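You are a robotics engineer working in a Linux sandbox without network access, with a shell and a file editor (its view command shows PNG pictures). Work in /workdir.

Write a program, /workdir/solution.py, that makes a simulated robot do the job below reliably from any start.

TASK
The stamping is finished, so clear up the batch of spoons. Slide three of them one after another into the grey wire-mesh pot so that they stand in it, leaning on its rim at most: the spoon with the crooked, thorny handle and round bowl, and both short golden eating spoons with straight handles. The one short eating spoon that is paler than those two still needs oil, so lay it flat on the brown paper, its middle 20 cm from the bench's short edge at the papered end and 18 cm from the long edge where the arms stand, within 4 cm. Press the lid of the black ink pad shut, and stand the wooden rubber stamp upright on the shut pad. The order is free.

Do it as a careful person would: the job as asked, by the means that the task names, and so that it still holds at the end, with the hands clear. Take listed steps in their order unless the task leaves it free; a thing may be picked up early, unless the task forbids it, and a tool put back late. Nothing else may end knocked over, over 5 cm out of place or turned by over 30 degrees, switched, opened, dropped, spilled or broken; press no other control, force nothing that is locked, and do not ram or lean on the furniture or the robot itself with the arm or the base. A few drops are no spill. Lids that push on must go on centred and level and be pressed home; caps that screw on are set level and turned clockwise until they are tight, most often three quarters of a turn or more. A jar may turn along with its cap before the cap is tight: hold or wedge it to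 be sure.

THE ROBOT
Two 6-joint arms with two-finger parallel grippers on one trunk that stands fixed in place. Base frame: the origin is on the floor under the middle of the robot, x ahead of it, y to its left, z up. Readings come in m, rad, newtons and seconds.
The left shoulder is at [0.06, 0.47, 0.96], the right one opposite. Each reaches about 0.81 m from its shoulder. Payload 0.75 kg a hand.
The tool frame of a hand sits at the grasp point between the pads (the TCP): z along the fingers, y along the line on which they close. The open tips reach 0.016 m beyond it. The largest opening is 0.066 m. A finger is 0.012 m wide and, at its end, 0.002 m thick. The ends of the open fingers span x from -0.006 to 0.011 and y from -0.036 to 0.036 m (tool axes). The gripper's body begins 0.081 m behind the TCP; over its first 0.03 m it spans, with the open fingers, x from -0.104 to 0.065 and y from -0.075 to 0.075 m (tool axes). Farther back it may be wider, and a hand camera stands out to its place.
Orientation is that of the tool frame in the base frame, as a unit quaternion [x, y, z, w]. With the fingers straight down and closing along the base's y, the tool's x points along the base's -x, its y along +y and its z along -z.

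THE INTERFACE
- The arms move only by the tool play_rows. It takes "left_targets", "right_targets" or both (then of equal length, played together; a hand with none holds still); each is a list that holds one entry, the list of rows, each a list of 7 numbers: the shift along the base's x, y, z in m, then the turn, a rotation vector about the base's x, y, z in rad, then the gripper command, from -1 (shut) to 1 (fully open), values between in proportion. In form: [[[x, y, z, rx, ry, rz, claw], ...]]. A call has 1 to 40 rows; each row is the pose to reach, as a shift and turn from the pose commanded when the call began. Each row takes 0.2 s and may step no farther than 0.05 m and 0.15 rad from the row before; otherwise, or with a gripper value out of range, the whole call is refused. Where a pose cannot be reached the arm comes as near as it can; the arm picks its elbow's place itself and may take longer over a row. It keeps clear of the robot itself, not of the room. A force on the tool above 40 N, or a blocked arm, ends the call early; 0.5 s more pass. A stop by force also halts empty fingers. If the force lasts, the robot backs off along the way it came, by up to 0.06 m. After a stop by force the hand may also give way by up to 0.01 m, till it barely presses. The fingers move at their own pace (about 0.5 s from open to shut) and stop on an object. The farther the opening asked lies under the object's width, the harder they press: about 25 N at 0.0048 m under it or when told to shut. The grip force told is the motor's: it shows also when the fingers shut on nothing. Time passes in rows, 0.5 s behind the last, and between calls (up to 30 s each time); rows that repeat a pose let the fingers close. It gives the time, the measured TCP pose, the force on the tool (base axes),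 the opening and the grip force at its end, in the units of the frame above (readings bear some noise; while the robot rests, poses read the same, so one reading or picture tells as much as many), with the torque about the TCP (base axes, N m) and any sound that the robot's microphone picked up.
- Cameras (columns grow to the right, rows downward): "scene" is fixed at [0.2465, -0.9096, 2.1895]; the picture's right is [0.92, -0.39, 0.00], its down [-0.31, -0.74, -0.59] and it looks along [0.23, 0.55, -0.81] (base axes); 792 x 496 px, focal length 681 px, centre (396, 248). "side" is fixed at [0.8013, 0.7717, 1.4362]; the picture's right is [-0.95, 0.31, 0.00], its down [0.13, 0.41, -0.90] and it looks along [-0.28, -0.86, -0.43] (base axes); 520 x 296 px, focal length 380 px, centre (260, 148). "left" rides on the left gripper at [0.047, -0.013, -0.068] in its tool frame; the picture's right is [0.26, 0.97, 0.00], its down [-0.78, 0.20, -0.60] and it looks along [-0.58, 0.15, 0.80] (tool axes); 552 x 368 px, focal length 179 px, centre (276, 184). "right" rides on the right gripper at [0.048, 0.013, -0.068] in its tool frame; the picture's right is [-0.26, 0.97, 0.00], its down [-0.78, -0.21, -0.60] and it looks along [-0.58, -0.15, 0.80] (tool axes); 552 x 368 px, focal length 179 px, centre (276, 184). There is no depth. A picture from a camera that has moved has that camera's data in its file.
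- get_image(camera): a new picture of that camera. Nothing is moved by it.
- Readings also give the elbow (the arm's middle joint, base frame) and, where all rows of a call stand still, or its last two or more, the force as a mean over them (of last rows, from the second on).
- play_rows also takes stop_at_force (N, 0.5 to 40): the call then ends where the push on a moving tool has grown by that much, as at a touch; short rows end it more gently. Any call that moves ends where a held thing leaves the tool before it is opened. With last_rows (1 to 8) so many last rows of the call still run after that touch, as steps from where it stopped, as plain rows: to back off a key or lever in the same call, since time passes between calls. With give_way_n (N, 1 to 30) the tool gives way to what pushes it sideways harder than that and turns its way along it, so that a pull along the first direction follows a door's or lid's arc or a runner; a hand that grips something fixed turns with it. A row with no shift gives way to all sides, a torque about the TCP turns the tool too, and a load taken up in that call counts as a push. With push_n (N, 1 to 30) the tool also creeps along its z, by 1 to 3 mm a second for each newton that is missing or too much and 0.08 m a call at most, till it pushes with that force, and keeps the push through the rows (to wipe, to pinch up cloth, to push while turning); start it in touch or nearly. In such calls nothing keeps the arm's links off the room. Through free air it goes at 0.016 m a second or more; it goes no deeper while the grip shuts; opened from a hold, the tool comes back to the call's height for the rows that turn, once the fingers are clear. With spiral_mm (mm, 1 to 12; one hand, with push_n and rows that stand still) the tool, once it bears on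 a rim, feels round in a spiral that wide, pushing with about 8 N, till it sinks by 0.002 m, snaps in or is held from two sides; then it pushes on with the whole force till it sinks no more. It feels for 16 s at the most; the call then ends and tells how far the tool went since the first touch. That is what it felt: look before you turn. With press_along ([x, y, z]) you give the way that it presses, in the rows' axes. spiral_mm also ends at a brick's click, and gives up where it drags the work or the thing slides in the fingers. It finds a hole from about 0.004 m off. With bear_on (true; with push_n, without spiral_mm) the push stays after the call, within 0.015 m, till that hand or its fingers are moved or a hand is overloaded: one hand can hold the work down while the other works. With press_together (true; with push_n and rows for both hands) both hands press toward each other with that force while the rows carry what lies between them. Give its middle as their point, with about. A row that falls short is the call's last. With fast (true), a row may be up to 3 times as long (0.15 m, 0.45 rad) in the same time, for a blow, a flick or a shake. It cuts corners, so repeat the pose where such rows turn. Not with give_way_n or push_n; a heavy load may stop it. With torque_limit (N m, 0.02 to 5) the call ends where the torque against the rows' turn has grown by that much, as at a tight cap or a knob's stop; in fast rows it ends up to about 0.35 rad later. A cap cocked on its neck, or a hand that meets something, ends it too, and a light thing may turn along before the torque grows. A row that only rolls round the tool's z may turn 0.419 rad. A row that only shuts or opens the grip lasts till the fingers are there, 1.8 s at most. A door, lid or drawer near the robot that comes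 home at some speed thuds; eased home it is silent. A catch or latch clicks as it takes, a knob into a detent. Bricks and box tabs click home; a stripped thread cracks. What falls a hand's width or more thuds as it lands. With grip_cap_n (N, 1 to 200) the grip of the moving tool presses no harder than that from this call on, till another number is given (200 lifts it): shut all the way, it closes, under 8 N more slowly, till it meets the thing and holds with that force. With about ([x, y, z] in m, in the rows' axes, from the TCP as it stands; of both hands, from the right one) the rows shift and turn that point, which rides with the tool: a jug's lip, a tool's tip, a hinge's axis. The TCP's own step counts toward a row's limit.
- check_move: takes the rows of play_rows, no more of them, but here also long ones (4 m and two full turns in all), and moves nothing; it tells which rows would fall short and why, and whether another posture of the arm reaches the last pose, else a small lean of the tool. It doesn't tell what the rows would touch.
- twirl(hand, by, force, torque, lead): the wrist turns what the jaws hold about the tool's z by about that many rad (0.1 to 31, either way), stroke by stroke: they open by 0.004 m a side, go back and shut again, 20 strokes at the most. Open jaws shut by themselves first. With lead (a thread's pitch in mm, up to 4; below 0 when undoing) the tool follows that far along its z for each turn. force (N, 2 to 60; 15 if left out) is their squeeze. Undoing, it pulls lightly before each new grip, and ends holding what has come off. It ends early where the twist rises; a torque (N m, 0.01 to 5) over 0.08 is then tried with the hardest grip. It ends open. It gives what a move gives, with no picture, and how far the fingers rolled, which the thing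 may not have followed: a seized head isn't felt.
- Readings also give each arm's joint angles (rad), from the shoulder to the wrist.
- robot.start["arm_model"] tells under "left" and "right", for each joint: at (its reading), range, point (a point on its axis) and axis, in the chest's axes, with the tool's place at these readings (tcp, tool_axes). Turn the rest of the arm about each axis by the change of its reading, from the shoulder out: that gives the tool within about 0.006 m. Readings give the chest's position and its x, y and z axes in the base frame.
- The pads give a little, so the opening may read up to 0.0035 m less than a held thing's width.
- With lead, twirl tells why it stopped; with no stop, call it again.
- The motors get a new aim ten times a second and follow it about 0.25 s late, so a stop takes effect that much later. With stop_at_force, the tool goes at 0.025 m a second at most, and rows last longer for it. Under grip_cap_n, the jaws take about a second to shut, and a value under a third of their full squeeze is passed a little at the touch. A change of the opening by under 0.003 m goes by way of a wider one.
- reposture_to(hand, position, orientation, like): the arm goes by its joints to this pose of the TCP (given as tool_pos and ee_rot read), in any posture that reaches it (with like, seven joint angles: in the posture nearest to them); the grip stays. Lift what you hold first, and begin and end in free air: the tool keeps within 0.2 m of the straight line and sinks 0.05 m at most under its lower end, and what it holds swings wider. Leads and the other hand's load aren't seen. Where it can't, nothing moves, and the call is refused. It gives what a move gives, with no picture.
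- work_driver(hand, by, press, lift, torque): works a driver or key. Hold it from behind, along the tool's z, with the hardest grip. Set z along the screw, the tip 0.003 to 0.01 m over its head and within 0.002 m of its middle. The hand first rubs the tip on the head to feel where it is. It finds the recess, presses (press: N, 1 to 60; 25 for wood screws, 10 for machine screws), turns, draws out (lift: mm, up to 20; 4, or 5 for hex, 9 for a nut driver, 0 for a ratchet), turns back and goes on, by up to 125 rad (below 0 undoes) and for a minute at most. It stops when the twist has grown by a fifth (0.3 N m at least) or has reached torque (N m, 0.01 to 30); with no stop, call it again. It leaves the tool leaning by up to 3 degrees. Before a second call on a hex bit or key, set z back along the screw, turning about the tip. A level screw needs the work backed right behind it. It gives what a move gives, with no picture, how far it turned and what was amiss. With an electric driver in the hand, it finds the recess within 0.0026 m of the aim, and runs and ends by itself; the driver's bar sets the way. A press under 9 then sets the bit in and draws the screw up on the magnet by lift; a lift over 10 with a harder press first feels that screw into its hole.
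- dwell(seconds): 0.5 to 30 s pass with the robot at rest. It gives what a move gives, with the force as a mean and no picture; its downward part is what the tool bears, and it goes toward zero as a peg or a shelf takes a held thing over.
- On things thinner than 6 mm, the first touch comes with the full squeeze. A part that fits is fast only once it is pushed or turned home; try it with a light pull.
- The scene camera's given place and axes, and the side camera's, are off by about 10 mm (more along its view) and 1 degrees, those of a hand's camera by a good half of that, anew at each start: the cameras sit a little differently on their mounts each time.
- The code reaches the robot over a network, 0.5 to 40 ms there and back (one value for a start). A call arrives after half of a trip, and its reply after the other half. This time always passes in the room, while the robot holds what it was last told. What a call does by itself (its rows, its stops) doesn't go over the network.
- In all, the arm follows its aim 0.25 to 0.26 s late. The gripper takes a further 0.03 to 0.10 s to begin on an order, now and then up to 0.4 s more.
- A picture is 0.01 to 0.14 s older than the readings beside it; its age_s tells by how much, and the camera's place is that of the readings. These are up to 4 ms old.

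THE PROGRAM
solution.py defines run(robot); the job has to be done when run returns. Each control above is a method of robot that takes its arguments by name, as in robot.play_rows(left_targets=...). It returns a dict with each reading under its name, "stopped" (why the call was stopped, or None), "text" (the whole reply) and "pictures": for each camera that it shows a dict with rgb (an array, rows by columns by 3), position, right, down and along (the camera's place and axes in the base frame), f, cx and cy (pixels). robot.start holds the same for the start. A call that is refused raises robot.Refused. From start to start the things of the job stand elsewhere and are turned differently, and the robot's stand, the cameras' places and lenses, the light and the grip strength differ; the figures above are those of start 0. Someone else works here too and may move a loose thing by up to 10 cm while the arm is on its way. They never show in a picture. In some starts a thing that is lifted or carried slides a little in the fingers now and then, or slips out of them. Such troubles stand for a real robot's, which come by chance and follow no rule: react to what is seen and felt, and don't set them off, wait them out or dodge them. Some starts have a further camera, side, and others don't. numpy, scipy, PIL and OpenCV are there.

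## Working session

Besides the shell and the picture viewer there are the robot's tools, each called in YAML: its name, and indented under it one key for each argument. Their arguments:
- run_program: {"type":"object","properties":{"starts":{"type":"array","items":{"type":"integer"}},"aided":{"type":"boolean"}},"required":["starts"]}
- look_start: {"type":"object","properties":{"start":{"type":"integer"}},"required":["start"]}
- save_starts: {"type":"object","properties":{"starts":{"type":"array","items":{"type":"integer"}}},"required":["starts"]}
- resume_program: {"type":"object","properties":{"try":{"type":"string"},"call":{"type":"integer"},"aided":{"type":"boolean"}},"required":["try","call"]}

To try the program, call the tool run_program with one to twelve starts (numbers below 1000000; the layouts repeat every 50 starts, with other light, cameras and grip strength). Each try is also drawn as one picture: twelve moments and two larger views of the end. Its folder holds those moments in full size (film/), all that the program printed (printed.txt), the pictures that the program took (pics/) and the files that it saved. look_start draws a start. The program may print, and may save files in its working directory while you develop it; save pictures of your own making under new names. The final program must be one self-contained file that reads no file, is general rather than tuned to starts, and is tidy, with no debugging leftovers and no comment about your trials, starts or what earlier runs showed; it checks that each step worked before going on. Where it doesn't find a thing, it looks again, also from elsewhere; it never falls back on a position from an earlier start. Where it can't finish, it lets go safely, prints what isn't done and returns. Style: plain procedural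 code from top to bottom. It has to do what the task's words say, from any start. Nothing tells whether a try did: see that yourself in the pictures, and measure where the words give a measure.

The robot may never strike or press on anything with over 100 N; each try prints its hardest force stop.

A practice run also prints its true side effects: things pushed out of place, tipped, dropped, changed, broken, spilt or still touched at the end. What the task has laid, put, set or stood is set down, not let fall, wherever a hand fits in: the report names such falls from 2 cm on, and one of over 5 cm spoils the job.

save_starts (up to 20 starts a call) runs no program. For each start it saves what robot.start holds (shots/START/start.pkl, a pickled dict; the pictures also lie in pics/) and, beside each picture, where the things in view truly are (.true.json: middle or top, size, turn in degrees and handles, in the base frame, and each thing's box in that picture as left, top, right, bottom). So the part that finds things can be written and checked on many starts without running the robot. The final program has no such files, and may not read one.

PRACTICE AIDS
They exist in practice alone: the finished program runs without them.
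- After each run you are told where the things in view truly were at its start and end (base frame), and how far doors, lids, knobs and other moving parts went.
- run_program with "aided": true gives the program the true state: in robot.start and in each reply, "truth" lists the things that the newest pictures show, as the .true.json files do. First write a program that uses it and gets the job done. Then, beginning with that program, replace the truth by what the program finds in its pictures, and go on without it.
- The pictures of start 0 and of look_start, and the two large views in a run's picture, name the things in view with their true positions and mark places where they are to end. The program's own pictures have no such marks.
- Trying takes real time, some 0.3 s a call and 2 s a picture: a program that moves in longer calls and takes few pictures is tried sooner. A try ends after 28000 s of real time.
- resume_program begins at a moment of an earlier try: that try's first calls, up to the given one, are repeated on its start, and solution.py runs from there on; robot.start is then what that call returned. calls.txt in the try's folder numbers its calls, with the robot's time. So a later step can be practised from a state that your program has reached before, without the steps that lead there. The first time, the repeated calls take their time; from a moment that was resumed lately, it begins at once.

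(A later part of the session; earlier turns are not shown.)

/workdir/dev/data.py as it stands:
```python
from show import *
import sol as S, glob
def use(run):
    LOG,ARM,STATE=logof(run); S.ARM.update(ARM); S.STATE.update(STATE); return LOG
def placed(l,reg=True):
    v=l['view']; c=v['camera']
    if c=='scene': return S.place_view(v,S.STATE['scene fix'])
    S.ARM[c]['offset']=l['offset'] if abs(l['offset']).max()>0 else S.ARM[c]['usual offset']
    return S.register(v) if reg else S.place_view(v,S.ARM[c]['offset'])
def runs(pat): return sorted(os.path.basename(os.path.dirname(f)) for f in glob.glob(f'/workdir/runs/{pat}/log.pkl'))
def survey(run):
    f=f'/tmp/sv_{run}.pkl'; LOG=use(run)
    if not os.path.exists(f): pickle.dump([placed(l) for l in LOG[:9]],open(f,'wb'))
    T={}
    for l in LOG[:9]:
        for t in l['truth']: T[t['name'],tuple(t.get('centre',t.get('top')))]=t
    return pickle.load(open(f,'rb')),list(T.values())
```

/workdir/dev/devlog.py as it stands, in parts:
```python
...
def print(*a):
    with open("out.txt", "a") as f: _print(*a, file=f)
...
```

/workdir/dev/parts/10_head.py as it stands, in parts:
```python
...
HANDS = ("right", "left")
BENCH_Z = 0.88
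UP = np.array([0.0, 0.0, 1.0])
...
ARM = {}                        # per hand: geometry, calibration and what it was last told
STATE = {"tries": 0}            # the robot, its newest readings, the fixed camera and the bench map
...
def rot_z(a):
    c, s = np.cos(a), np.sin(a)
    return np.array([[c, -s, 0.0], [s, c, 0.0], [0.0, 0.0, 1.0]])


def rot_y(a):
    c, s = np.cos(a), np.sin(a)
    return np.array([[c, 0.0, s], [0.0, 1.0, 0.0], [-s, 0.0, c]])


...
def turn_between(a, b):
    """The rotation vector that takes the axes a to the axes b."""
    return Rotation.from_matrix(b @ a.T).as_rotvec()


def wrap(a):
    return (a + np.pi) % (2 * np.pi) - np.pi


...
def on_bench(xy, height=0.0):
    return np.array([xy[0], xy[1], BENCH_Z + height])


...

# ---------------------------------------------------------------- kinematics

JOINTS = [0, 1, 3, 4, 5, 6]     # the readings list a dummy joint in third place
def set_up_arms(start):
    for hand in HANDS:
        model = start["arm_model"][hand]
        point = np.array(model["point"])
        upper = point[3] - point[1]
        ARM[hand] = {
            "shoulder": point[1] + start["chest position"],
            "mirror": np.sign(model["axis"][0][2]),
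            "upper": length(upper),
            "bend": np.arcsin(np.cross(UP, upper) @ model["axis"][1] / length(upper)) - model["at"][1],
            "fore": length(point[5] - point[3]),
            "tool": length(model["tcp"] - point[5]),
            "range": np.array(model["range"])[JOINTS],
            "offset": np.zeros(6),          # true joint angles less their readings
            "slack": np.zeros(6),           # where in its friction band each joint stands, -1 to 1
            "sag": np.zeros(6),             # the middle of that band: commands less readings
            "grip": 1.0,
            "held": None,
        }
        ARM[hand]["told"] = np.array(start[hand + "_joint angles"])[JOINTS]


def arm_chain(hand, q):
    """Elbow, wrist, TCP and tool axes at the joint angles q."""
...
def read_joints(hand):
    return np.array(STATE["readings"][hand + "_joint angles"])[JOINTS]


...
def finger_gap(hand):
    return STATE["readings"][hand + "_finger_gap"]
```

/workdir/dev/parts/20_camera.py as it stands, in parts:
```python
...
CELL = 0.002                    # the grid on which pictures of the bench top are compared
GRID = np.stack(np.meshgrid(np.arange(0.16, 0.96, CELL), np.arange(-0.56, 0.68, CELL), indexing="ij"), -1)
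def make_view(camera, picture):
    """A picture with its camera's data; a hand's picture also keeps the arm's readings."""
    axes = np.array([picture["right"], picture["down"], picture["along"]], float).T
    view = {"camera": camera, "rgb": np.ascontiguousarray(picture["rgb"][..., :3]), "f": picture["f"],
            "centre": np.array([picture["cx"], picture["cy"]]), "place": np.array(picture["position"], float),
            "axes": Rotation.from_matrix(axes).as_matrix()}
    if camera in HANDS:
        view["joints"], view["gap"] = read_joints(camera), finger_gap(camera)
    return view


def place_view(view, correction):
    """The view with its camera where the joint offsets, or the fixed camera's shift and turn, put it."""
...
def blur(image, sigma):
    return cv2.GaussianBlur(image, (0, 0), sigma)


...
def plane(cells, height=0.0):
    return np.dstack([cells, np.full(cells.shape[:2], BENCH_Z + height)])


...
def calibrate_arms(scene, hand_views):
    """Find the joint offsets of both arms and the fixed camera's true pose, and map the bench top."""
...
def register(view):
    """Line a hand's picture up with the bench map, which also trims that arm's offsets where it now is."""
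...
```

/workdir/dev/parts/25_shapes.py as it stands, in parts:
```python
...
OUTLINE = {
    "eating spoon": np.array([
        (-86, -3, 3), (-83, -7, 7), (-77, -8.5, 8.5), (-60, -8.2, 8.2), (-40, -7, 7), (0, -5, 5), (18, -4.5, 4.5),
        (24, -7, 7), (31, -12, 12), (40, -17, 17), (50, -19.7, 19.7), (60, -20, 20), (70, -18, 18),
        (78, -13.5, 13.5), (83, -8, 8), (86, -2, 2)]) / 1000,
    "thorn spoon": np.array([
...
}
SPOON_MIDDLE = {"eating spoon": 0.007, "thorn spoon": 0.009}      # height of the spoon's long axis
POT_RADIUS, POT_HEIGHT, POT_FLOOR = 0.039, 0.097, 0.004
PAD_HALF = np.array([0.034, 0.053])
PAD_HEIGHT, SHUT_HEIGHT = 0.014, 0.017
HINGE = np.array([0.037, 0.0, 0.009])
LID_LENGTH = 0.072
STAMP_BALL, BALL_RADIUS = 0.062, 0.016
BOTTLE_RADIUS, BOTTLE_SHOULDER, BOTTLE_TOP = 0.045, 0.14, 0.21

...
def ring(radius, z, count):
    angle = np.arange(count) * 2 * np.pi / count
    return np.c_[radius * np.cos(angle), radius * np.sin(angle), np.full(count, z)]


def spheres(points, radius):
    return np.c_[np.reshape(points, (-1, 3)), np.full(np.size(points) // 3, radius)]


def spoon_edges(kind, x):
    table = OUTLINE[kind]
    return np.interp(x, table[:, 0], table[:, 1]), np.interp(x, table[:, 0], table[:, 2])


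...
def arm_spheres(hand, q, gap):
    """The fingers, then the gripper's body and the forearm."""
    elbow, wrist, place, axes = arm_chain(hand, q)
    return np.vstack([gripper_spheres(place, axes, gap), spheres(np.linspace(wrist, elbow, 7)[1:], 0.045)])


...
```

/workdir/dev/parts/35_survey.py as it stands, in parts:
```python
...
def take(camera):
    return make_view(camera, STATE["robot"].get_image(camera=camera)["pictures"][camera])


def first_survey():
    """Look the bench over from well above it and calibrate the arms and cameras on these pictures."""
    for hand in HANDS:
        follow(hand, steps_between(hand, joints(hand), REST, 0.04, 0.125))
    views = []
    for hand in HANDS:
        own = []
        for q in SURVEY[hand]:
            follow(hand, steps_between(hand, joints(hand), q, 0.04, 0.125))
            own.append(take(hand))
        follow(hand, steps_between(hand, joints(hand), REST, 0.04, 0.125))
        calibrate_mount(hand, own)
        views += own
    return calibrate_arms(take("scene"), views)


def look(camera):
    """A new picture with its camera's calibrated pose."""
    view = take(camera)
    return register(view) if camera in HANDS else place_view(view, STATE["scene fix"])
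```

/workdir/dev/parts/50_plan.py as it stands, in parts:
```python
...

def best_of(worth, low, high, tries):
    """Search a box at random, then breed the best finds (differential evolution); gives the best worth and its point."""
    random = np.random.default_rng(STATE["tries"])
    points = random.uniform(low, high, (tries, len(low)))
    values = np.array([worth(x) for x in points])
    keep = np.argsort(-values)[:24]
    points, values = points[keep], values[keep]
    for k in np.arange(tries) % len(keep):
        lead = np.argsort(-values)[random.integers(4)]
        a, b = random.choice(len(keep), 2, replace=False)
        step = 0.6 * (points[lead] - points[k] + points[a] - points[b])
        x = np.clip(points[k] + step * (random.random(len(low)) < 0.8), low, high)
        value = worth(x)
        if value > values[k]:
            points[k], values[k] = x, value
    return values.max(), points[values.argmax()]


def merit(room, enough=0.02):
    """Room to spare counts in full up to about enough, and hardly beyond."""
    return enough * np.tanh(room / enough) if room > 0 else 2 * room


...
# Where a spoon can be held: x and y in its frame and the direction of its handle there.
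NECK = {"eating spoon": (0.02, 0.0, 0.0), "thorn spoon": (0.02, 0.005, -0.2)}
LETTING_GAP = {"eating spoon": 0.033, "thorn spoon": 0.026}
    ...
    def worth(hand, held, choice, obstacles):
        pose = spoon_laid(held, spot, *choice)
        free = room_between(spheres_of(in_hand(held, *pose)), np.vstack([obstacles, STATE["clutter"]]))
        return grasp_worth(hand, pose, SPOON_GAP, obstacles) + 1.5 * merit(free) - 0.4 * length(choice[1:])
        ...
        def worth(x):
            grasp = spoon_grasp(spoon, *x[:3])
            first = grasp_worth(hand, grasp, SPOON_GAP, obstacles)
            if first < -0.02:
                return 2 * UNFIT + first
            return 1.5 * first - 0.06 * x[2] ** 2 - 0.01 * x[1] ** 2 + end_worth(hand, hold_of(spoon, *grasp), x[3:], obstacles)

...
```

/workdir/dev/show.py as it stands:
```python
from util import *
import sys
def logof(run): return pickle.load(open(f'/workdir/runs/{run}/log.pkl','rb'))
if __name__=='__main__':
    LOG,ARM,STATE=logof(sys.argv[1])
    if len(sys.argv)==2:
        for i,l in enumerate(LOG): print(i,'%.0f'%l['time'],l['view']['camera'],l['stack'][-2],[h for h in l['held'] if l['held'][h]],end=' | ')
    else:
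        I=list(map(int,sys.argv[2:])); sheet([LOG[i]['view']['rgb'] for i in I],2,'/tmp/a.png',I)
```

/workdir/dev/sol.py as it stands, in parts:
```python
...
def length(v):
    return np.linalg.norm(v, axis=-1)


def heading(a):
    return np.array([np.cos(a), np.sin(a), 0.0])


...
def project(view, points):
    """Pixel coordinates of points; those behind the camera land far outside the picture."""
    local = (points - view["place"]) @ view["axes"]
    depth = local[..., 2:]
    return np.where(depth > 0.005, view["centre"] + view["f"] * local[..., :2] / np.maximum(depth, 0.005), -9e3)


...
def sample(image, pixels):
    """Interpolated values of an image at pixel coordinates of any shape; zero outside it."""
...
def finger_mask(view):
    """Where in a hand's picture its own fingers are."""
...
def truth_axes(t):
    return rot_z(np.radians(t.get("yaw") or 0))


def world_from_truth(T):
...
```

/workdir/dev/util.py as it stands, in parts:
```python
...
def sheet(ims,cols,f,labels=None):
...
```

View /tmp/a.png

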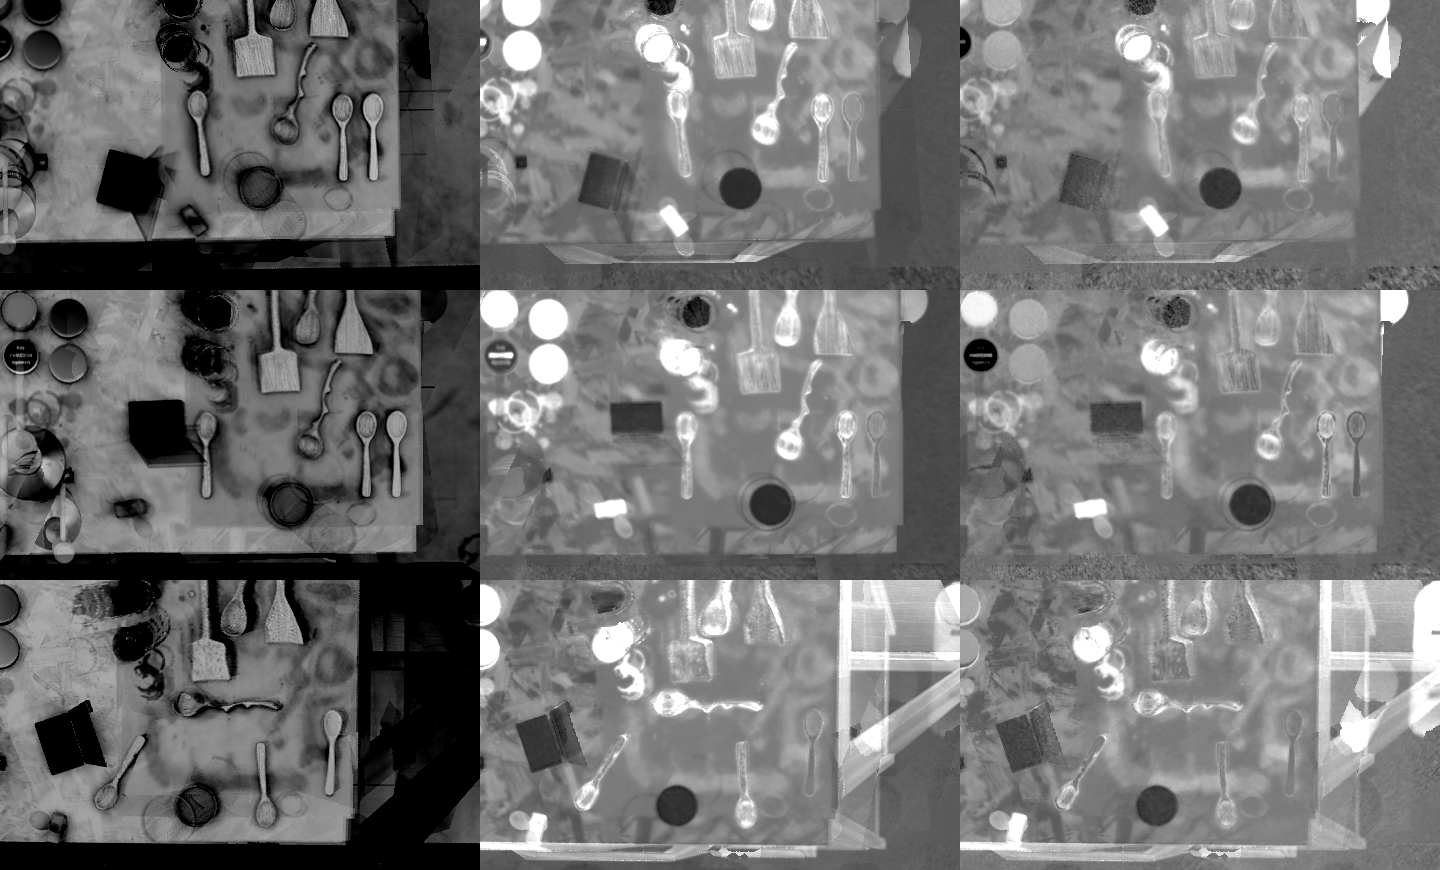

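```bash
cd /workdir/dev && cat > /tmp/e.py <<'E'
from data import *
ims=[];lab=[]
for run in ('013_start7','013_start10','013_start5','013_start11'):
    LOG=use(run)
    for name,c0,R in (('rubber stamp',.04,.05),('oil pump',-.09,.125),('ink pad',.02,.075)):
        best=[]
        for i,l in enumerate(LOG[:12]):
            for t in l['truth']:
                if t['name']!=name: continue
                v=placed(l,False); c=np.r_[t['centre'][:2],.88+(c0 if c0>0 else .105)]; d=v['place']-c; az=np.arctan2(d[1],d[0]); el=np.arcsin(d[2]/S.length(d))
                u,z=np.meshgrid(np.linspace(-R,R,300),np.linspace(R,-R,300))
                if name=='ink pad':
                    A=S.truth_axes(t); e=A[:,1]; el=-abs(d@A[:,0])/S.length(d)
                else: e=S.heading(az+np.pi/2)
                px=S.project(v,c+u[...,None]*e+z[...,None]*S.UP)
                ok=np.ones(v['rgb'].shape[:2],np.float32) if v['camera']=='scene' else (~S.finger_mask(v)).astype(np.float32)
                vis=S.sample(ok,px)[:,75:225].mean()
                im=S.sample(v['rgb'],px).copy()
                st=.01 if R<.1 else .02
                for zz in np.arange(0,.23,st):
                    r=int((R-(.88+zz-c[2]))/R*150)
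                    if 0<=r<300: im[r,::6]=(0,255,0) if zz else (255,0,0)
                for uu in np.arange(-6,7)*st:
                    r=int(150+uu/R*150)
                    if 0<=r<300: im[::6,r]=(0,255,0)
                best.append((el+S.length(d)/v['f']*200-3*vis,im,'%s %d'%(run[-3:],i)))
        b=min(best,key=lambda b:b[0]); ims.append(b[1]); lab.append(b[2])
sheet(ims,6,'/tmp/a.png',lab)
E
python3 - < /tmp/e.py
```

```text
(no output)
```

View /tmp/a.png

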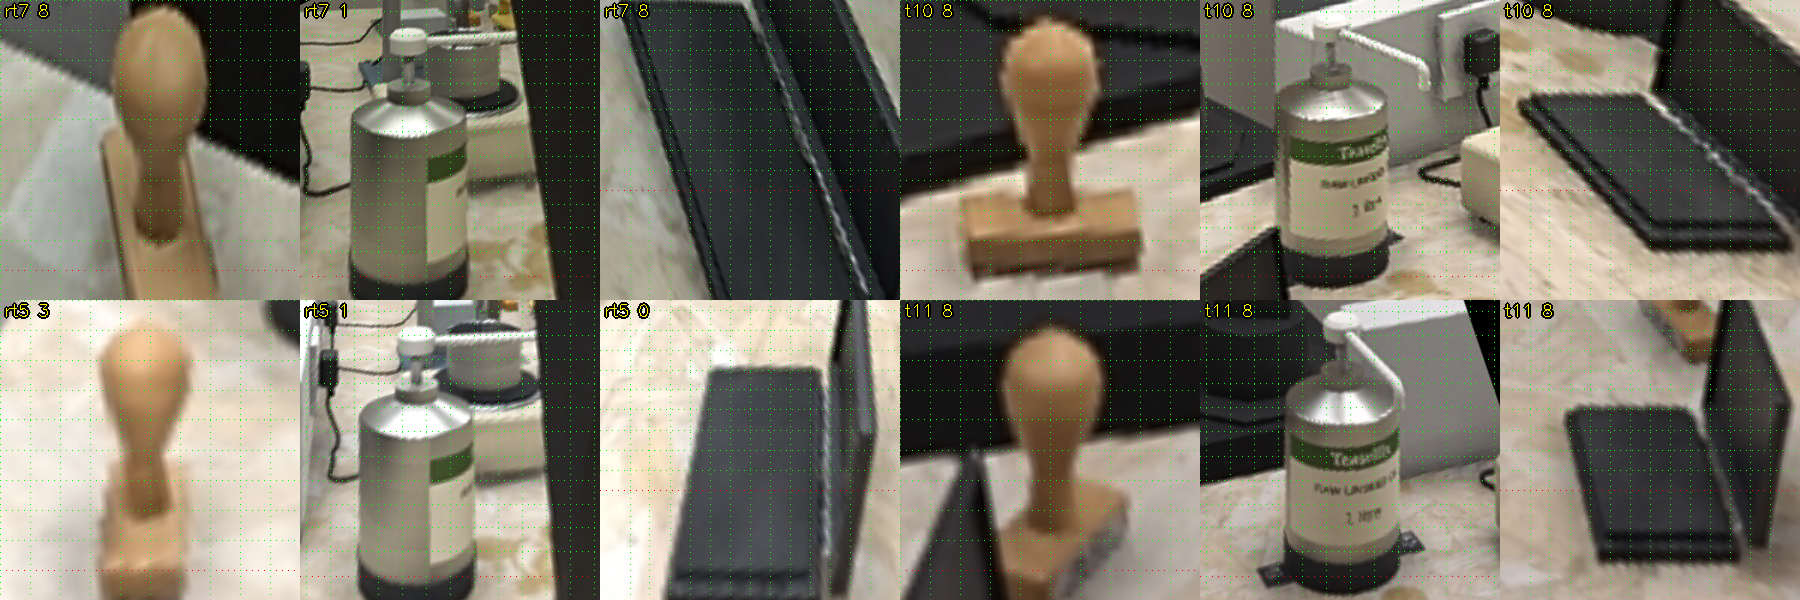

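```bash
cd /workdir/dev && python3 - <<'E'
def sub(f,a,b):
    s=open(f).read(); assert s.count(a)==1,(f,a,s.count(a)); open(f,'w').write(s.replace(a,b))
s=open('parts/50_plan.py').read()
a=s.index('def best_of'); b=s.index('def merit')
s=s[:a]+s[b:]
open('parts/50_plan.py','w').write(s)
sub('parts/10_head.py','''# ---------------------------------------------------------------- kinematics
''','''def evolve(worths, low, high, tries, rounds):
    """Search a box at random, then breed the best finds; worths rates many points. Gives the best worth and point."""
    random = np.random.default_rng(STATE["tries"])
    points = random.uniform(low, high, (tries, len(low)))
    values = worths(points)
    keep = np.argsort(-values)[:24]
    points, values = points[keep], values[keep]
    for _ in range(rounds):
        leads = points[np.argsort(-values)[random.integers(4, size=len(keep))]]
        steps = 0.6 * (leads - points + random.permutation(points) - random.permutation(points))
        trials = np.clip(points + steps * (random.random(points.shape) < 0.8), low, high)
        new = worths(trials)
        points[new > values] = trials[new > values]
        values = np.maximum(values, new)
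    return values.max(), points[values.argmax()]


def best_of(worth, low, high, tries):
    return evolve(lambda points: np.array([worth(x) for x in points]), low, high, tries, tries // 24)


# ---------------------------------------------------------------- kinematics
''')
sub('parts/20_camera.py','''    """A picture with its camera's data; a hand's picture also keeps the arm's readings."""''','''    """A picture with its camera's data and the arms' readings."""''')
sub('parts/20_camera.py','''            "axes": Rotation.from_matrix(axes).as_matrix()}
''','''            "axes": Rotation.from_matrix(axes).as_matrix(),
            "arms": {hand: (read_joints(hand), finger_gap(hand)) for hand in HANDS}}
''')
sub('parts/20_camera.py','''read_joints(camera), finger_gap(camera)
''','''view["arms"][camera]
''')
sub('parts/25_shapes.py','''SPOON_MIDDLE = {"eating spoon": 0.007, "thorn spoon": 0.009}      # height of the spoon's long axis
''','''PROFILE = {     # rows of x, lower z, upper z
    "eating spoon": np.array([(-86, 1, 8), (20, 1, 9), (50, 2, 13), (70, 4, 13), (86, 9, 12)]) / 1000,
    "thorn spoon": np.array([(-104, 1, 12), (35, 1, 13), (65, 2, 18), (90, 5, 18), (104, 13, 17)]) / 1000,
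}
SPOON_MIDDLE = {"eating spoon": 0.006, "thorn spoon": 0.008}      # height of the spoon's long axis
''')
sub('parts/25_shapes.py','''def spoon_edges(kind, x):
    table = OUTLINE[kind]
''','''def edges_at(table, x):
''')
sub('parts/25_shapes.py','spoon_edges(kind, x)','edges_at(OUTLINE[kind], x)')
sub('parts/25_shapes.py','BOTTLE_RADIUS, BOTTLE_SHOULDER, BOTTLE_TOP = 0.045, 0.14, 0.21','BOTTLE_RADIUS = 0.046')
sub('parts/35_survey.py','''    return calibrate_arms(take("scene"), views)
''','''    return [with_colours(view) for view in calibrate_arms(take("scene"), views)]
''')
sub('parts/35_survey.py','''    return register(view) if camera in HANDS else place_view(view, STATE["scene fix"])''','''    return with_colours(register(view) if camera in HANDS else place_view(view, STATE["scene fix"]))''')
E
cat > parts/40_fit.py <<'E'
# ---------------------------------------------------------------- fitting shapes to pictures

# A skin is a list of surface points with their normals. Where a normal stands square to the line of
# sight, the point lies on the outline, and the picture must show the thing's contrast across it.

def tube_skin(rows, turns):
    """The skin of a tube along x; rows hold x, the middle's y and z, half the width and half the height."""
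    way = ring(1, 0, turns)[:, :2]
    skin = []
    for a, b in zip(rows, rows[1:]):
        normal = np.c_[way @ (a - b)[1:3] + length(a[3:] * way) - length(b[3:] * way), (b[0] - a[0]) * way]
        count = int(length(b - a) / 0.011) + 1
        for share in (np.arange(count) + 0.5) / count:
            row = a + share * (b - a)
            across = row[1:3] + row[3:] ** 2 * way / length(row[3:] * way)[:, None]
            skin.append(np.c_[np.full(turns, row[0]), across, normal / length(normal)[:, None]])
    return np.vstack(skin)


def spoon_skin(kind):
    x, low, high = OUTLINE[kind].T
    under, over = edges_at(PROFILE[kind], x)
    rows = np.c_[x, (low + high) / 2, (under + over) / 2, (high - low) / 2, (over - under) / 2]
    caps = rows[[0, -1]] * (1, 1, 1, 0.1, 0.1) + np.outer((-1, 1), (0.0005, 0, 0, 0, 0))
    return tube_skin(np.vstack([caps[0], rows, caps[1]]), 8)


def round_skin(profile, turns):
    """The skin of an upright round thing; its profile holds heights and radii in mm."""
    return tube_skin(np.array([(z, 0, 0, r, r) for z, r in profile]) / 1000, turns)[:, [1, 2, 0, 4, 5, 3]]


def box_skin(low, high):
    skin = []
    for axis in range(3):
        count = int((high[axis] - low[axis]) / 0.014) + 1
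        for normal in np.roll(ring(1, 0, 12) @ rot_z(np.pi / 12), axis + 1, 1):
            points = np.tile(np.where(normal > 0, high, low), (count, 1))
            points[:, axis] = low[axis] + (np.arange(count) + 0.5) / count * (high[axis] - low[axis])
            skin.append(np.c_[points, np.tile(normal, (count, 1))])
    return np.vstack(skin)


def pad_skin(angle):
    lid = box_skin((-LID_LENGTH, -PAD_HALF[1] - 0.001, 0.002), (0, PAD_HALF[1] + 0.001, SHUT_HEIGHT - HINGE[2]))
    lid = np.c_[HINGE + lid[:, :3] @ rot_y(angle).T, lid[:, 3:] @ rot_y(angle).T]
    return np.vstack([box_skin((*-PAD_HALF, 0.001), (*PAD_HALF, 0.011)), lid])


SKIN = {
    "eating spoon": spoon_skin("eating spoon"),
    "thorn spoon": spoon_skin("thorn spoon"),
    "pot": round_skin([(0, 36), (0.5, 38), (2, 39.3), (4, 39.5), (94, 39.5), (96, 40), (97.5, 39), (98, 37)], 20),
    "stamp": np.vstack([box_skin((-0.03, -0.0115, 0.003), (0.03, 0.0115, 0.017)), round_skin(
        [(20, 8), (32, 8), (45, 11.5), (57, 15.3), (63, 16), (69, 14.6), (74, 10.8), (77, 6), (78, 1)], 12)]),
    "bottle": round_skin([(0, 44), (1, 46), (3, 47), (24, 47), (25, 46), (135, 46), (139, 44), (160, 17)], 16),
}

# Colours are brightness, yellowness and redness, all logarithmic. Per kind: how they mix to its contrast.
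COLOURS = np.array([(1 / 3, 1 / 3, 1 / 3), (0.5, 0.5, -1), (1, -1, 0)], np.float32).T
CONTRAST = {"eating spoon": (3, 5, 0), "thorn spoon": (2, 5, 0), "lifted spoon": (0.5, 6, 0), "pot": (-1.5, -6, 0),
            "stamp": (0, 2, 6), "pad": (-1.2, 0, 0), "bottle": (-2, -3, 0)}


def blot_out(view, balls):
    """Mark what these spheres hide in a view as out of sight."""
    depth = ((balls[:, :3] - view["place"]) @ view["axes"])[:, 2]
    pixels = project(view, balls[:, :3])
    hidden = np.zeros(view["rgb"].shape[:2], np.uint8)
    for pixel, radius in zip(pixels[depth > 0.03], (view["f"] * balls[:, 3] / np.maximum(depth, 0.03))[depth > 0.03]):
        cv2.circle(hidden, (int(pixel[0]), int(pixel[1])), int(radius + 1), 1, -1)
    colours = view["colours"].copy()
    colours[hidden > 0, 3] = 0
    return dict(view, colours=colours)


def with_colours(view):
    """Add the picture's colours to a view and, as a fourth layer, where no arm is in the way."""
    colours = np.log(blur(view["rgb"].astype(np.float32), 0.7) + 12) @ COLOURS
    clear = ~finger_mask(view) if view["camera"] in HANDS else np.ones(colours.shape[:2])
    view = dict(view, colours=np.dstack([colours, clear]).astype(np.float32))
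    for hand, (q, gap) in view["arms"].items():
        if hand != view["camera"]:
            upper = np.linspace(ARM[hand]["shoulder"], arm_chain(hand, q)[0], 6)
            view = blot_out(view, np.vstack([arm_spheres(hand, q + ARM[hand]["offset"], gap), spheres(upper, 0.05)]))
    return view


def outline_contrast(skin, mix, places, axes, views, span):
    """Per pose: the summed contrast along the outlines in all views, and the sum of the weights in sight."""
    turned = axes.transpose(0, 2, 1).astype(np.float32)
    points = places[:, None].astype(np.float32) + skin[:, :3].astype(np.float32) @ turned
    normals = skin[:, 3:].astype(np.float32) @ turned
    total, seen = np.zeros((2, len(places)))
    for view in views:
        rays = points - view["place"].astype(np.float32)
        distance = length(rays)
        facing = np.einsum("ijk,ijk->ij", rays, normals) / distance
        pose, point = np.nonzero(abs(facing) < 0.45)
        grain = distance[pose, point] / view["f"]
        step = np.maximum(span, 1.2 * grain)[:, None] * normals[pose, point]
        inner, outer = (sample(view["colours"], project(view, points[pose, point] + s)) for s in (-step, step))
        weight = (np.minimum(inner[:, 3], outer[:, 3]) > 0.99) * (1 - (facing[pose, point] / 0.45) ** 2)
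        weight /= 1 + (grain / 0.002) ** 2
        total += np.bincount(pose, weight * np.tanh((inner - outer)[:, :3] @ mix), len(places))
        seen += np.bincount(pose, weight, len(places))
    return total, seen


def fit_skin(skin, mix, poses, low, high, views, tries, span=0.0025):
    """The pose, out of poses(x) for x within a box, that fits the views best; gives its mean contrast, place and axes."""
    def worths(x):
        return np.concatenate([outline_contrast(skin, mix, *poses(x[k:k + 500]), views, span)[0] for k in range(0, len(x), 500)])

    x = evolve(worths, low, high, tries, 6 * len(low))[1]
    places, axes = poses(x[None])
    total, seen = outline_contrast(skin, mix, places, axes, views, span)
    return total[0] / (seen[0] + 0.02 * len(skin)), places[0], axes[0]


def skin_of(thing):
    return pad_skin(thing["lid"]) if thing["kind"] == "pad" else SKIN[thing["kind"]]


def turns(vectors):
    return Rotation.from_rotvec(vectors).as_matrix()


def fit_standing(thing, views, shift, turn, span=0.0025):
    """The thing shifted and turned on its support so that it fits the views best, with that fit's score."""
    def poses(x):
        return thing["place"] + x * (1, 1, 0), turns(x * UP) @ thing["axes"]

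    box = np.array([shift, shift, turn])
    score, place, axes = fit_skin(skin_of(thing), CONTRAST[thing["kind"]], poses, -box, box, views, 200, span)
    return dict(thing, place=place, axes=axes, score=score)


def fit_lid(pad, views):
    angles = np.arange(0, np.pi, 0.035)
    totals = [outline_contrast(pad_skin(angle), CONTRAST["pad"], pad["place"][None], pad["axes"][None], views, 0.0025)[0][0]
              for angle in angles]
    return dict(pad, lid=angles[np.argmax(totals)])


E
cat > parts/45_find.py <<'E'
# ---------------------------------------------------------------- finding the things

def mosaic(views):
    """The bench's colours from above, with each picture's brightness and tint evened out."""
    points = plane(GRID, 0.007)
    layers = np.array([sample(view["colours"], project(view, points)) for view in views])
    grains = np.array([length(points - view["place"]) ** 2 / (view["place"][2] - BENCH_Z) / view["f"] for view in views])
    weights = (layers[..., 3] > 0.99) / (1 + (grains / 0.0025) ** 4)
    merged = STATE.get("mosaic", np.zeros(GRID.shape[:2] + (3,)))
    for _ in range(2):
        for layer, weight in zip(layers, weights):
            sharp = weight > 0.05 * weight.max()
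            bright = sharp & (layer[..., 0] >= np.median(layer[sharp, 0])) & (merged[..., 0] > -0.3)
            layer[..., :3] -= np.median((layer[..., :3] - merged)[bright], 0)
        merged = (layers[..., :3] * weights[..., None]).sum(0) / (weights.sum(0)[..., None] + 1e-9)
    return merged.astype(np.float32)


def find_corner(colours):
    """Where the bench's near long edge meets its short edge at the right; the paper overhangs that edge."""
    light = blur(np.clip(colours[..., 0], -0.7, 0), 1)
    row = (light[4:] - light[:-4])[:, GRID[0, :, 1] > -0.2].mean(1).argmax() + 2
    strip = light[row + 4:row + 20]
    sides = [cv2.blur(strip, (n, 1), anchor=(a, 0)) for n in (3, 25) for a in (0, n - 1)]
    return GRID[row, np.median(sides[0] - sides[1] + sides[2] - sides[3], 0).argmax()]


def footprint(kind, yaw, half=60):
    """A mask of what the thing covers of the bench, on the grid."""
    if kind in OUTLINE:
        outline = np.vstack([OUTLINE[kind][:, [0, 1]], OUTLINE[kind][::-1, [0, 2]]])
    elif kind == "pot":
        outline = ring(POT_RADIUS, 0, 24)[:, :2]
    else:
        outline = np.array([(1, 1), (1, -1), (-1, -1), (-1, 1)]) * (PAD_HALF if kind == "pad" else (0.03, 0.012))
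    cells = outline @ rot_z(yaw)[:2, :2].T / CELL + half
    return cv2.fillPoly(np.zeros((2 * half + 1,) * 2, np.uint8), [np.int32(16 * cells[:, ::-1])], 1, shift=4)


def candidates(kind, colours, allowed, count):
    """The things of a kind whose footprints best match the mosaic."""
    evidence = np.clip(colours @ np.array(CONTRAST[kind], np.float32), -2.5, 2.5)
    yaws = np.arange(0, {"pot": 0.01, "pad": np.pi, "stamp": np.pi}.get(kind, 2 * np.pi), 0.08)
    fits = []
    for yaw in yaws:
        inside = footprint(kind, yaw).astype(np.float32)
        rim = inside - blur(inside, 2.5)
        fits.append(cv2.filter2D(evidence, -1, rim / abs(rim).sum()) * allowed)
    fits = np.array(fits)
    found = []
    for _ in range(count):
        k, i, j = np.unravel_index(fits.argmax(), fits.shape)
        found.append({"kind": kind, "place": on_bench(GRID[i, j]), "axes": rot_z(yaws[k]), "lid": 0.0, "score": fits[k, i, j]})
        fits[np.ix_(abs(wrap(yaws - yaws[k])) < 0.6, abs(np.arange(fits.shape[1]) - i) < 12, abs(np.arange(fits.shape[2]) - j) < 12)] = 0
    return found


E
./build.sh; python3 - <<'E'
s=open('/workdir/dev/data.py').read()
s=s.replace("""    v=l['view']; c=v['camera']
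""","""    v=l['view']; c=v['camera']; v['arms']={h:(l['joints'][h],l['gaps'][h]) for h in S.HANDS}
    for h in S.HANDS: S.ARM[h]['offset']=l['offsets'][h] if abs(l['offsets'][h]).max()>0 else S.ARM[h]['usual offset']
""").replace("return S.place_view(v,S.STATE['scene fix'])","return S.with_colours(S.place_view(v,S.STATE['scene fix']))").replace("return S.register(v) if reg else S.place_view(v,S.ARM[c]['offset'])","return S.with_colours(S.register(v) if reg else S.place_view(v,S.ARM[c]['offset']))")
s=s.replace("S.STATE.update(STATE); return LOG","S.STATE.pop('mosaic',0); S.STATE.update(STATE); return LOG").replace("[placed(l) for l in LOG[:9]]","[placed(l) for l in LOG[:9]]")
open('/workdir/dev/data.py','w').write(s)
E
rm -f /tmp/sv_*; cat > t_find.py <<'E'
from data import *
import time,sys
for run in runs(sys.argv[1]):
    V,T=survey(run); W=S.world_from_truth(T); t0=time.time()
    M=S.mosaic(V); c=S.find_corner(M); sp=S.STATE['oiling spot']
    print(run,'corner err',((c+(.18,.2)-sp)*1000).round())
    ok=(S.GRID[...,0]>c[0])&(S.GRID[...,1]>c[1]-.02)&(S.GRID[...,0]<.76)&(S.GRID[...,1]<.58)
    for kind,n in (('eating spoon',8),('thorn spoon',4),('pot',3),('stamp',3),('pad',3)):
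        out=[]
        for f in S.candidates(kind,M,ok,n):
            if kind=='pad': f=max((S.fit_standing(dict(f,lid=1.75,axes=f['axes']@S.rot_z(a)),V,.03,.3,.004) for a in(0,np.pi)),key=lambda t:t['score'])
            g=S.fit_standing(f,V,.012,.1)
            w=min((w for w in W.values() if w['kind']==kind),key=lambda w:S.length(w['place']-g['place'])); e=(g['place']-w['place'])[:2]*1000
            a=np.degrees(S.turn_between(w['axes'],g['axes'])[2])
            out.append('%.2f/%.2f'%(f['score'],g['score'])+('[%.0f %.0f %.0f]'%(*e,a) if S.length(e)<20 else ''))
        print('  ',kind[:5],' '.join(out))
    print('   %.0fs'%(time.time()-t0))
E
export OMP_NUM_THREADS=1 OPENBLAS_NUM_THREADS=1; python3 t_find.py '012_*' > /tmp/oA 2>&1 & python3 t_find.py '013_*' > /tmp/oB 2>&1; wait; cat /tmp/oA /tmp/oB
```

```text
012_start2 corner err [ 4. -4.]
   eatin 0.40/0.74[1 -5 -1] 0.39/0.67[0 -5 -0] 0.37/0.62[4 -5 -0] 0.29/0.10 0.27/0.26 0.26/0.27 0.25/0.27 0.24/0.24
   thorn 0.25/0.60[0 -4 0] 0.21/0.28 0.20/0.23 0.19/0.29
   pot 0.27/0.42[3 -3 -3] 0.26/0.24 0.25/0.18
   stamp 0.35/0.61[5 -1 1] 0.30/0.06 0.28/0.29
   pad 0.44/0.40[7 -4 -1] 0.23/0.20 0.44/0.40[8 -4 -1]
   27s
012_start3 corner err [-6. -4.]
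   eatin 0.43/0.71[-6 -2 0] 0.39/0.60[-4 -1 -0] 0.36/0.64[-6 -2 0] 0.28/0.33 0.27/0.26 0.25/0.17 0.24/0.37 0.24/0.18
   thorn 0.25/0.57[-6 0 1] 0.23/0.25 0.21/0.26 0.19/0.43
   pot 0.29/0.16 0.28/0.16 0.24/0.36[-7 -2 2]
   stamp 0.42/0.62[-5 -1 180] 0.30/0.29 0.29/0.16
   pad 0.46/0.44[-4 -3 -0] 0.46/0.44[-4 -3 -1] 0.20/0.18
   26s
012_start6 corner err [-2. -2.]
   eatin 0.42/0.73[4 4 1] 0.34/0.66[1 5 0] 0.34/0.63[5 4 1] 0.26/0.27 0.26/0.30 0.24/0.25 0.24/0.32[-8 2 -0] 0.24/0.44[3 3 180]
   thorn 0.29/0.57[2 8 2] 0.19/0.17 0.17/0.24 0.17/0.17
   pot 0.26/0.37[1 3 4] 0.24/0.15 0.22/0.21
   stamp 0.43/0.30 0.38/0.59[-3 5 -0] 0.28/0.26
   pad 0.57/0.52[-3 6 2] 0.57/0.52[-2 6 2] 0.20/0.15[11 -15 -101]
   25s
012_start9 corner err [ 4. -6.]
   eatin 0.32/0.56[0 -3 -0] 0.28/0.27 0.27/0.25 0.26/0.20 0.25/0.46[6 -2 1] 0.25/0.54[0 -4 -0] 0.25/0.18 0.25/0.25
   thorn 0.26/0.49[2 -5 0] 0.18/0.17 0.18/0.12 0.16/0.09
   pot 0.34/0.42[4 -4 -6] 0.25/0.23 0.24/0.23
   stamp 0.32/0.57[4 -2 -176] 0.29/0.20 0.28/0.21
   pad 0.67/0.63[5 -4 -0] 0.24/0.22 0.26/0.22
   24s
013_start1 corner err [6. 8.]
   eatin 0.50/0.83[8 7 1] 0.44/0.77[8 6 1] 0.36/0.68[5 8 1] 0.30/0.26 0.30/0.41 0.28/0.24 0.26/0.23 0.26/0.37[-4 6 -0]
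   thorn 0.27/0.63[6 9 1] 0.23/0.29 0.22/0.23 0.21/0.27
   pot 0.31/0.37[4 6 5] 0.24/0.22 0.23/0.07
   stamp 0.38/0.63[3 6 -2] 0.37/0.38 0.31/0.31
   pad 0.61/0.57[2 6 1] 0.61/0.57[2 6 0] 0.21/0.17[-11 -15 105]
   26s
013_start10 corner err [-4.  2.]
   eatin 0.48/0.80[-2 2 1] 0.44/0.74[-1 1 1] 0.32/0.61[-5 5 1] 0.31/0.31 0.28/0.22 0.27/0.22 0.27/0.23 0.27/0.19
   thorn 0.26/0.63[-3 6 1] 0.21/0.29 0.21/0.23 0.21/0.21
   pot 0.31/0.32[-4 3 3] 0.25/0.23 0.25/0.19
   stamp 0.42/0.65[-5 3 177] 0.34/0.20 0.30/0.28
   pad 0.51/0.49[-6 5 1] 0.23/0.20 0.18/0.16
   25s
013_start11 corner err [ 2. -2.]
   eatin 0.51/0.80[4 -5 1] 0.48/0.75[4 -5 0] 0.38/0.65[4 -1 0] 0.26/0.41[-8 -5 -0] 0.25/0.37[-8 -6 -0] 0.25/0.37[4 -4 -178] 0.24/0.33 0.24/0.42[16 -5 -0]
   thorn 0.28/0.62[4 -1 1] 0.20/0.22 0.19/0.25 0.18/0.24
   pot 0.29/0.38[2 -2 -1] 0.25/0.14 0.25/0.14
   stamp 0.37/0.67[1 -0 3] 0.36/0.28 0.33/0.25
   pad 0.62/0.57[2 0 0] 0.21/0.16 0.21/0.17
   24s
013_start4 corner err [-4.  0.]
   eatin 0.50/0.80[-3 0 1] 0.42/0.76[-3 -0 1] 0.38/0.71[-6 3 0] 0.30/0.39 0.29/0.40 0.26/0.24 0.26/0.30 0.25/0.27
   thorn 0.27/0.62[-4 3 1] 0.21/0.28 0.21/0.26 0.19/0.29
   pot 0.25/0.35[-5 -0 4] 0.25/0.18 0.24/0.20
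   stamp 0.40/0.61[-7 4 -1] 0.36/0.31 0.32/0.42
   pad 0.57/0.54[-5 4 0] 0.23/0.20 0.57/0.54[-5 4 0]
   23s
013_start5 corner err [2. 6.]
   eatin 0.49/0.83[1 4 1] 0.40/0.74[1 4 0] 0.40/0.69[-0 5 0] 0.31/0.27 0.30/0.35 0.30/0.26 0.29/0.40 0.28/0.24
   thorn 0.25/0.62[0 7 1] 0.24/0.31 0.22/0.26 0.21/0.26
   pot 0.27/0.16 0.26/0.11 0.25/0.36[0 5 2]
   stamp 0.41/0.64[-2 5 179] 0.35/0.25 0.34/0.28
   pad 0.48/0.46[-2 7 0] 0.48/0.46[-2 7 0] 0.07/0.08
   23s
013_start7 corner err [-2.  0.]
   eatin 0.49/0.81[4 2 1] 0.43/0.75[5 2 1] 0.39/0.73[-1 5 1] 0.27/0.29 0.24/0.36[-8 1 0] 0.24/0.33[-6 0 0] 0.24/0.39[4 2 -178] 0.24/0.46[12 7 1]
   thorn 0.27/0.59[3 6 2] 0.20/0.24 0.19/0.14 0.19/0.19
   pot 0.29/0.37[-0 3 1] 0.22/0.14 0.22/0.18
   stamp 0.44/0.36 0.39/0.63[-3 3 -178] 0.34/0.31
   pad 0.61/0.56[-5 4 1] 0.19/0.16 0.19/0.15
   21s
```

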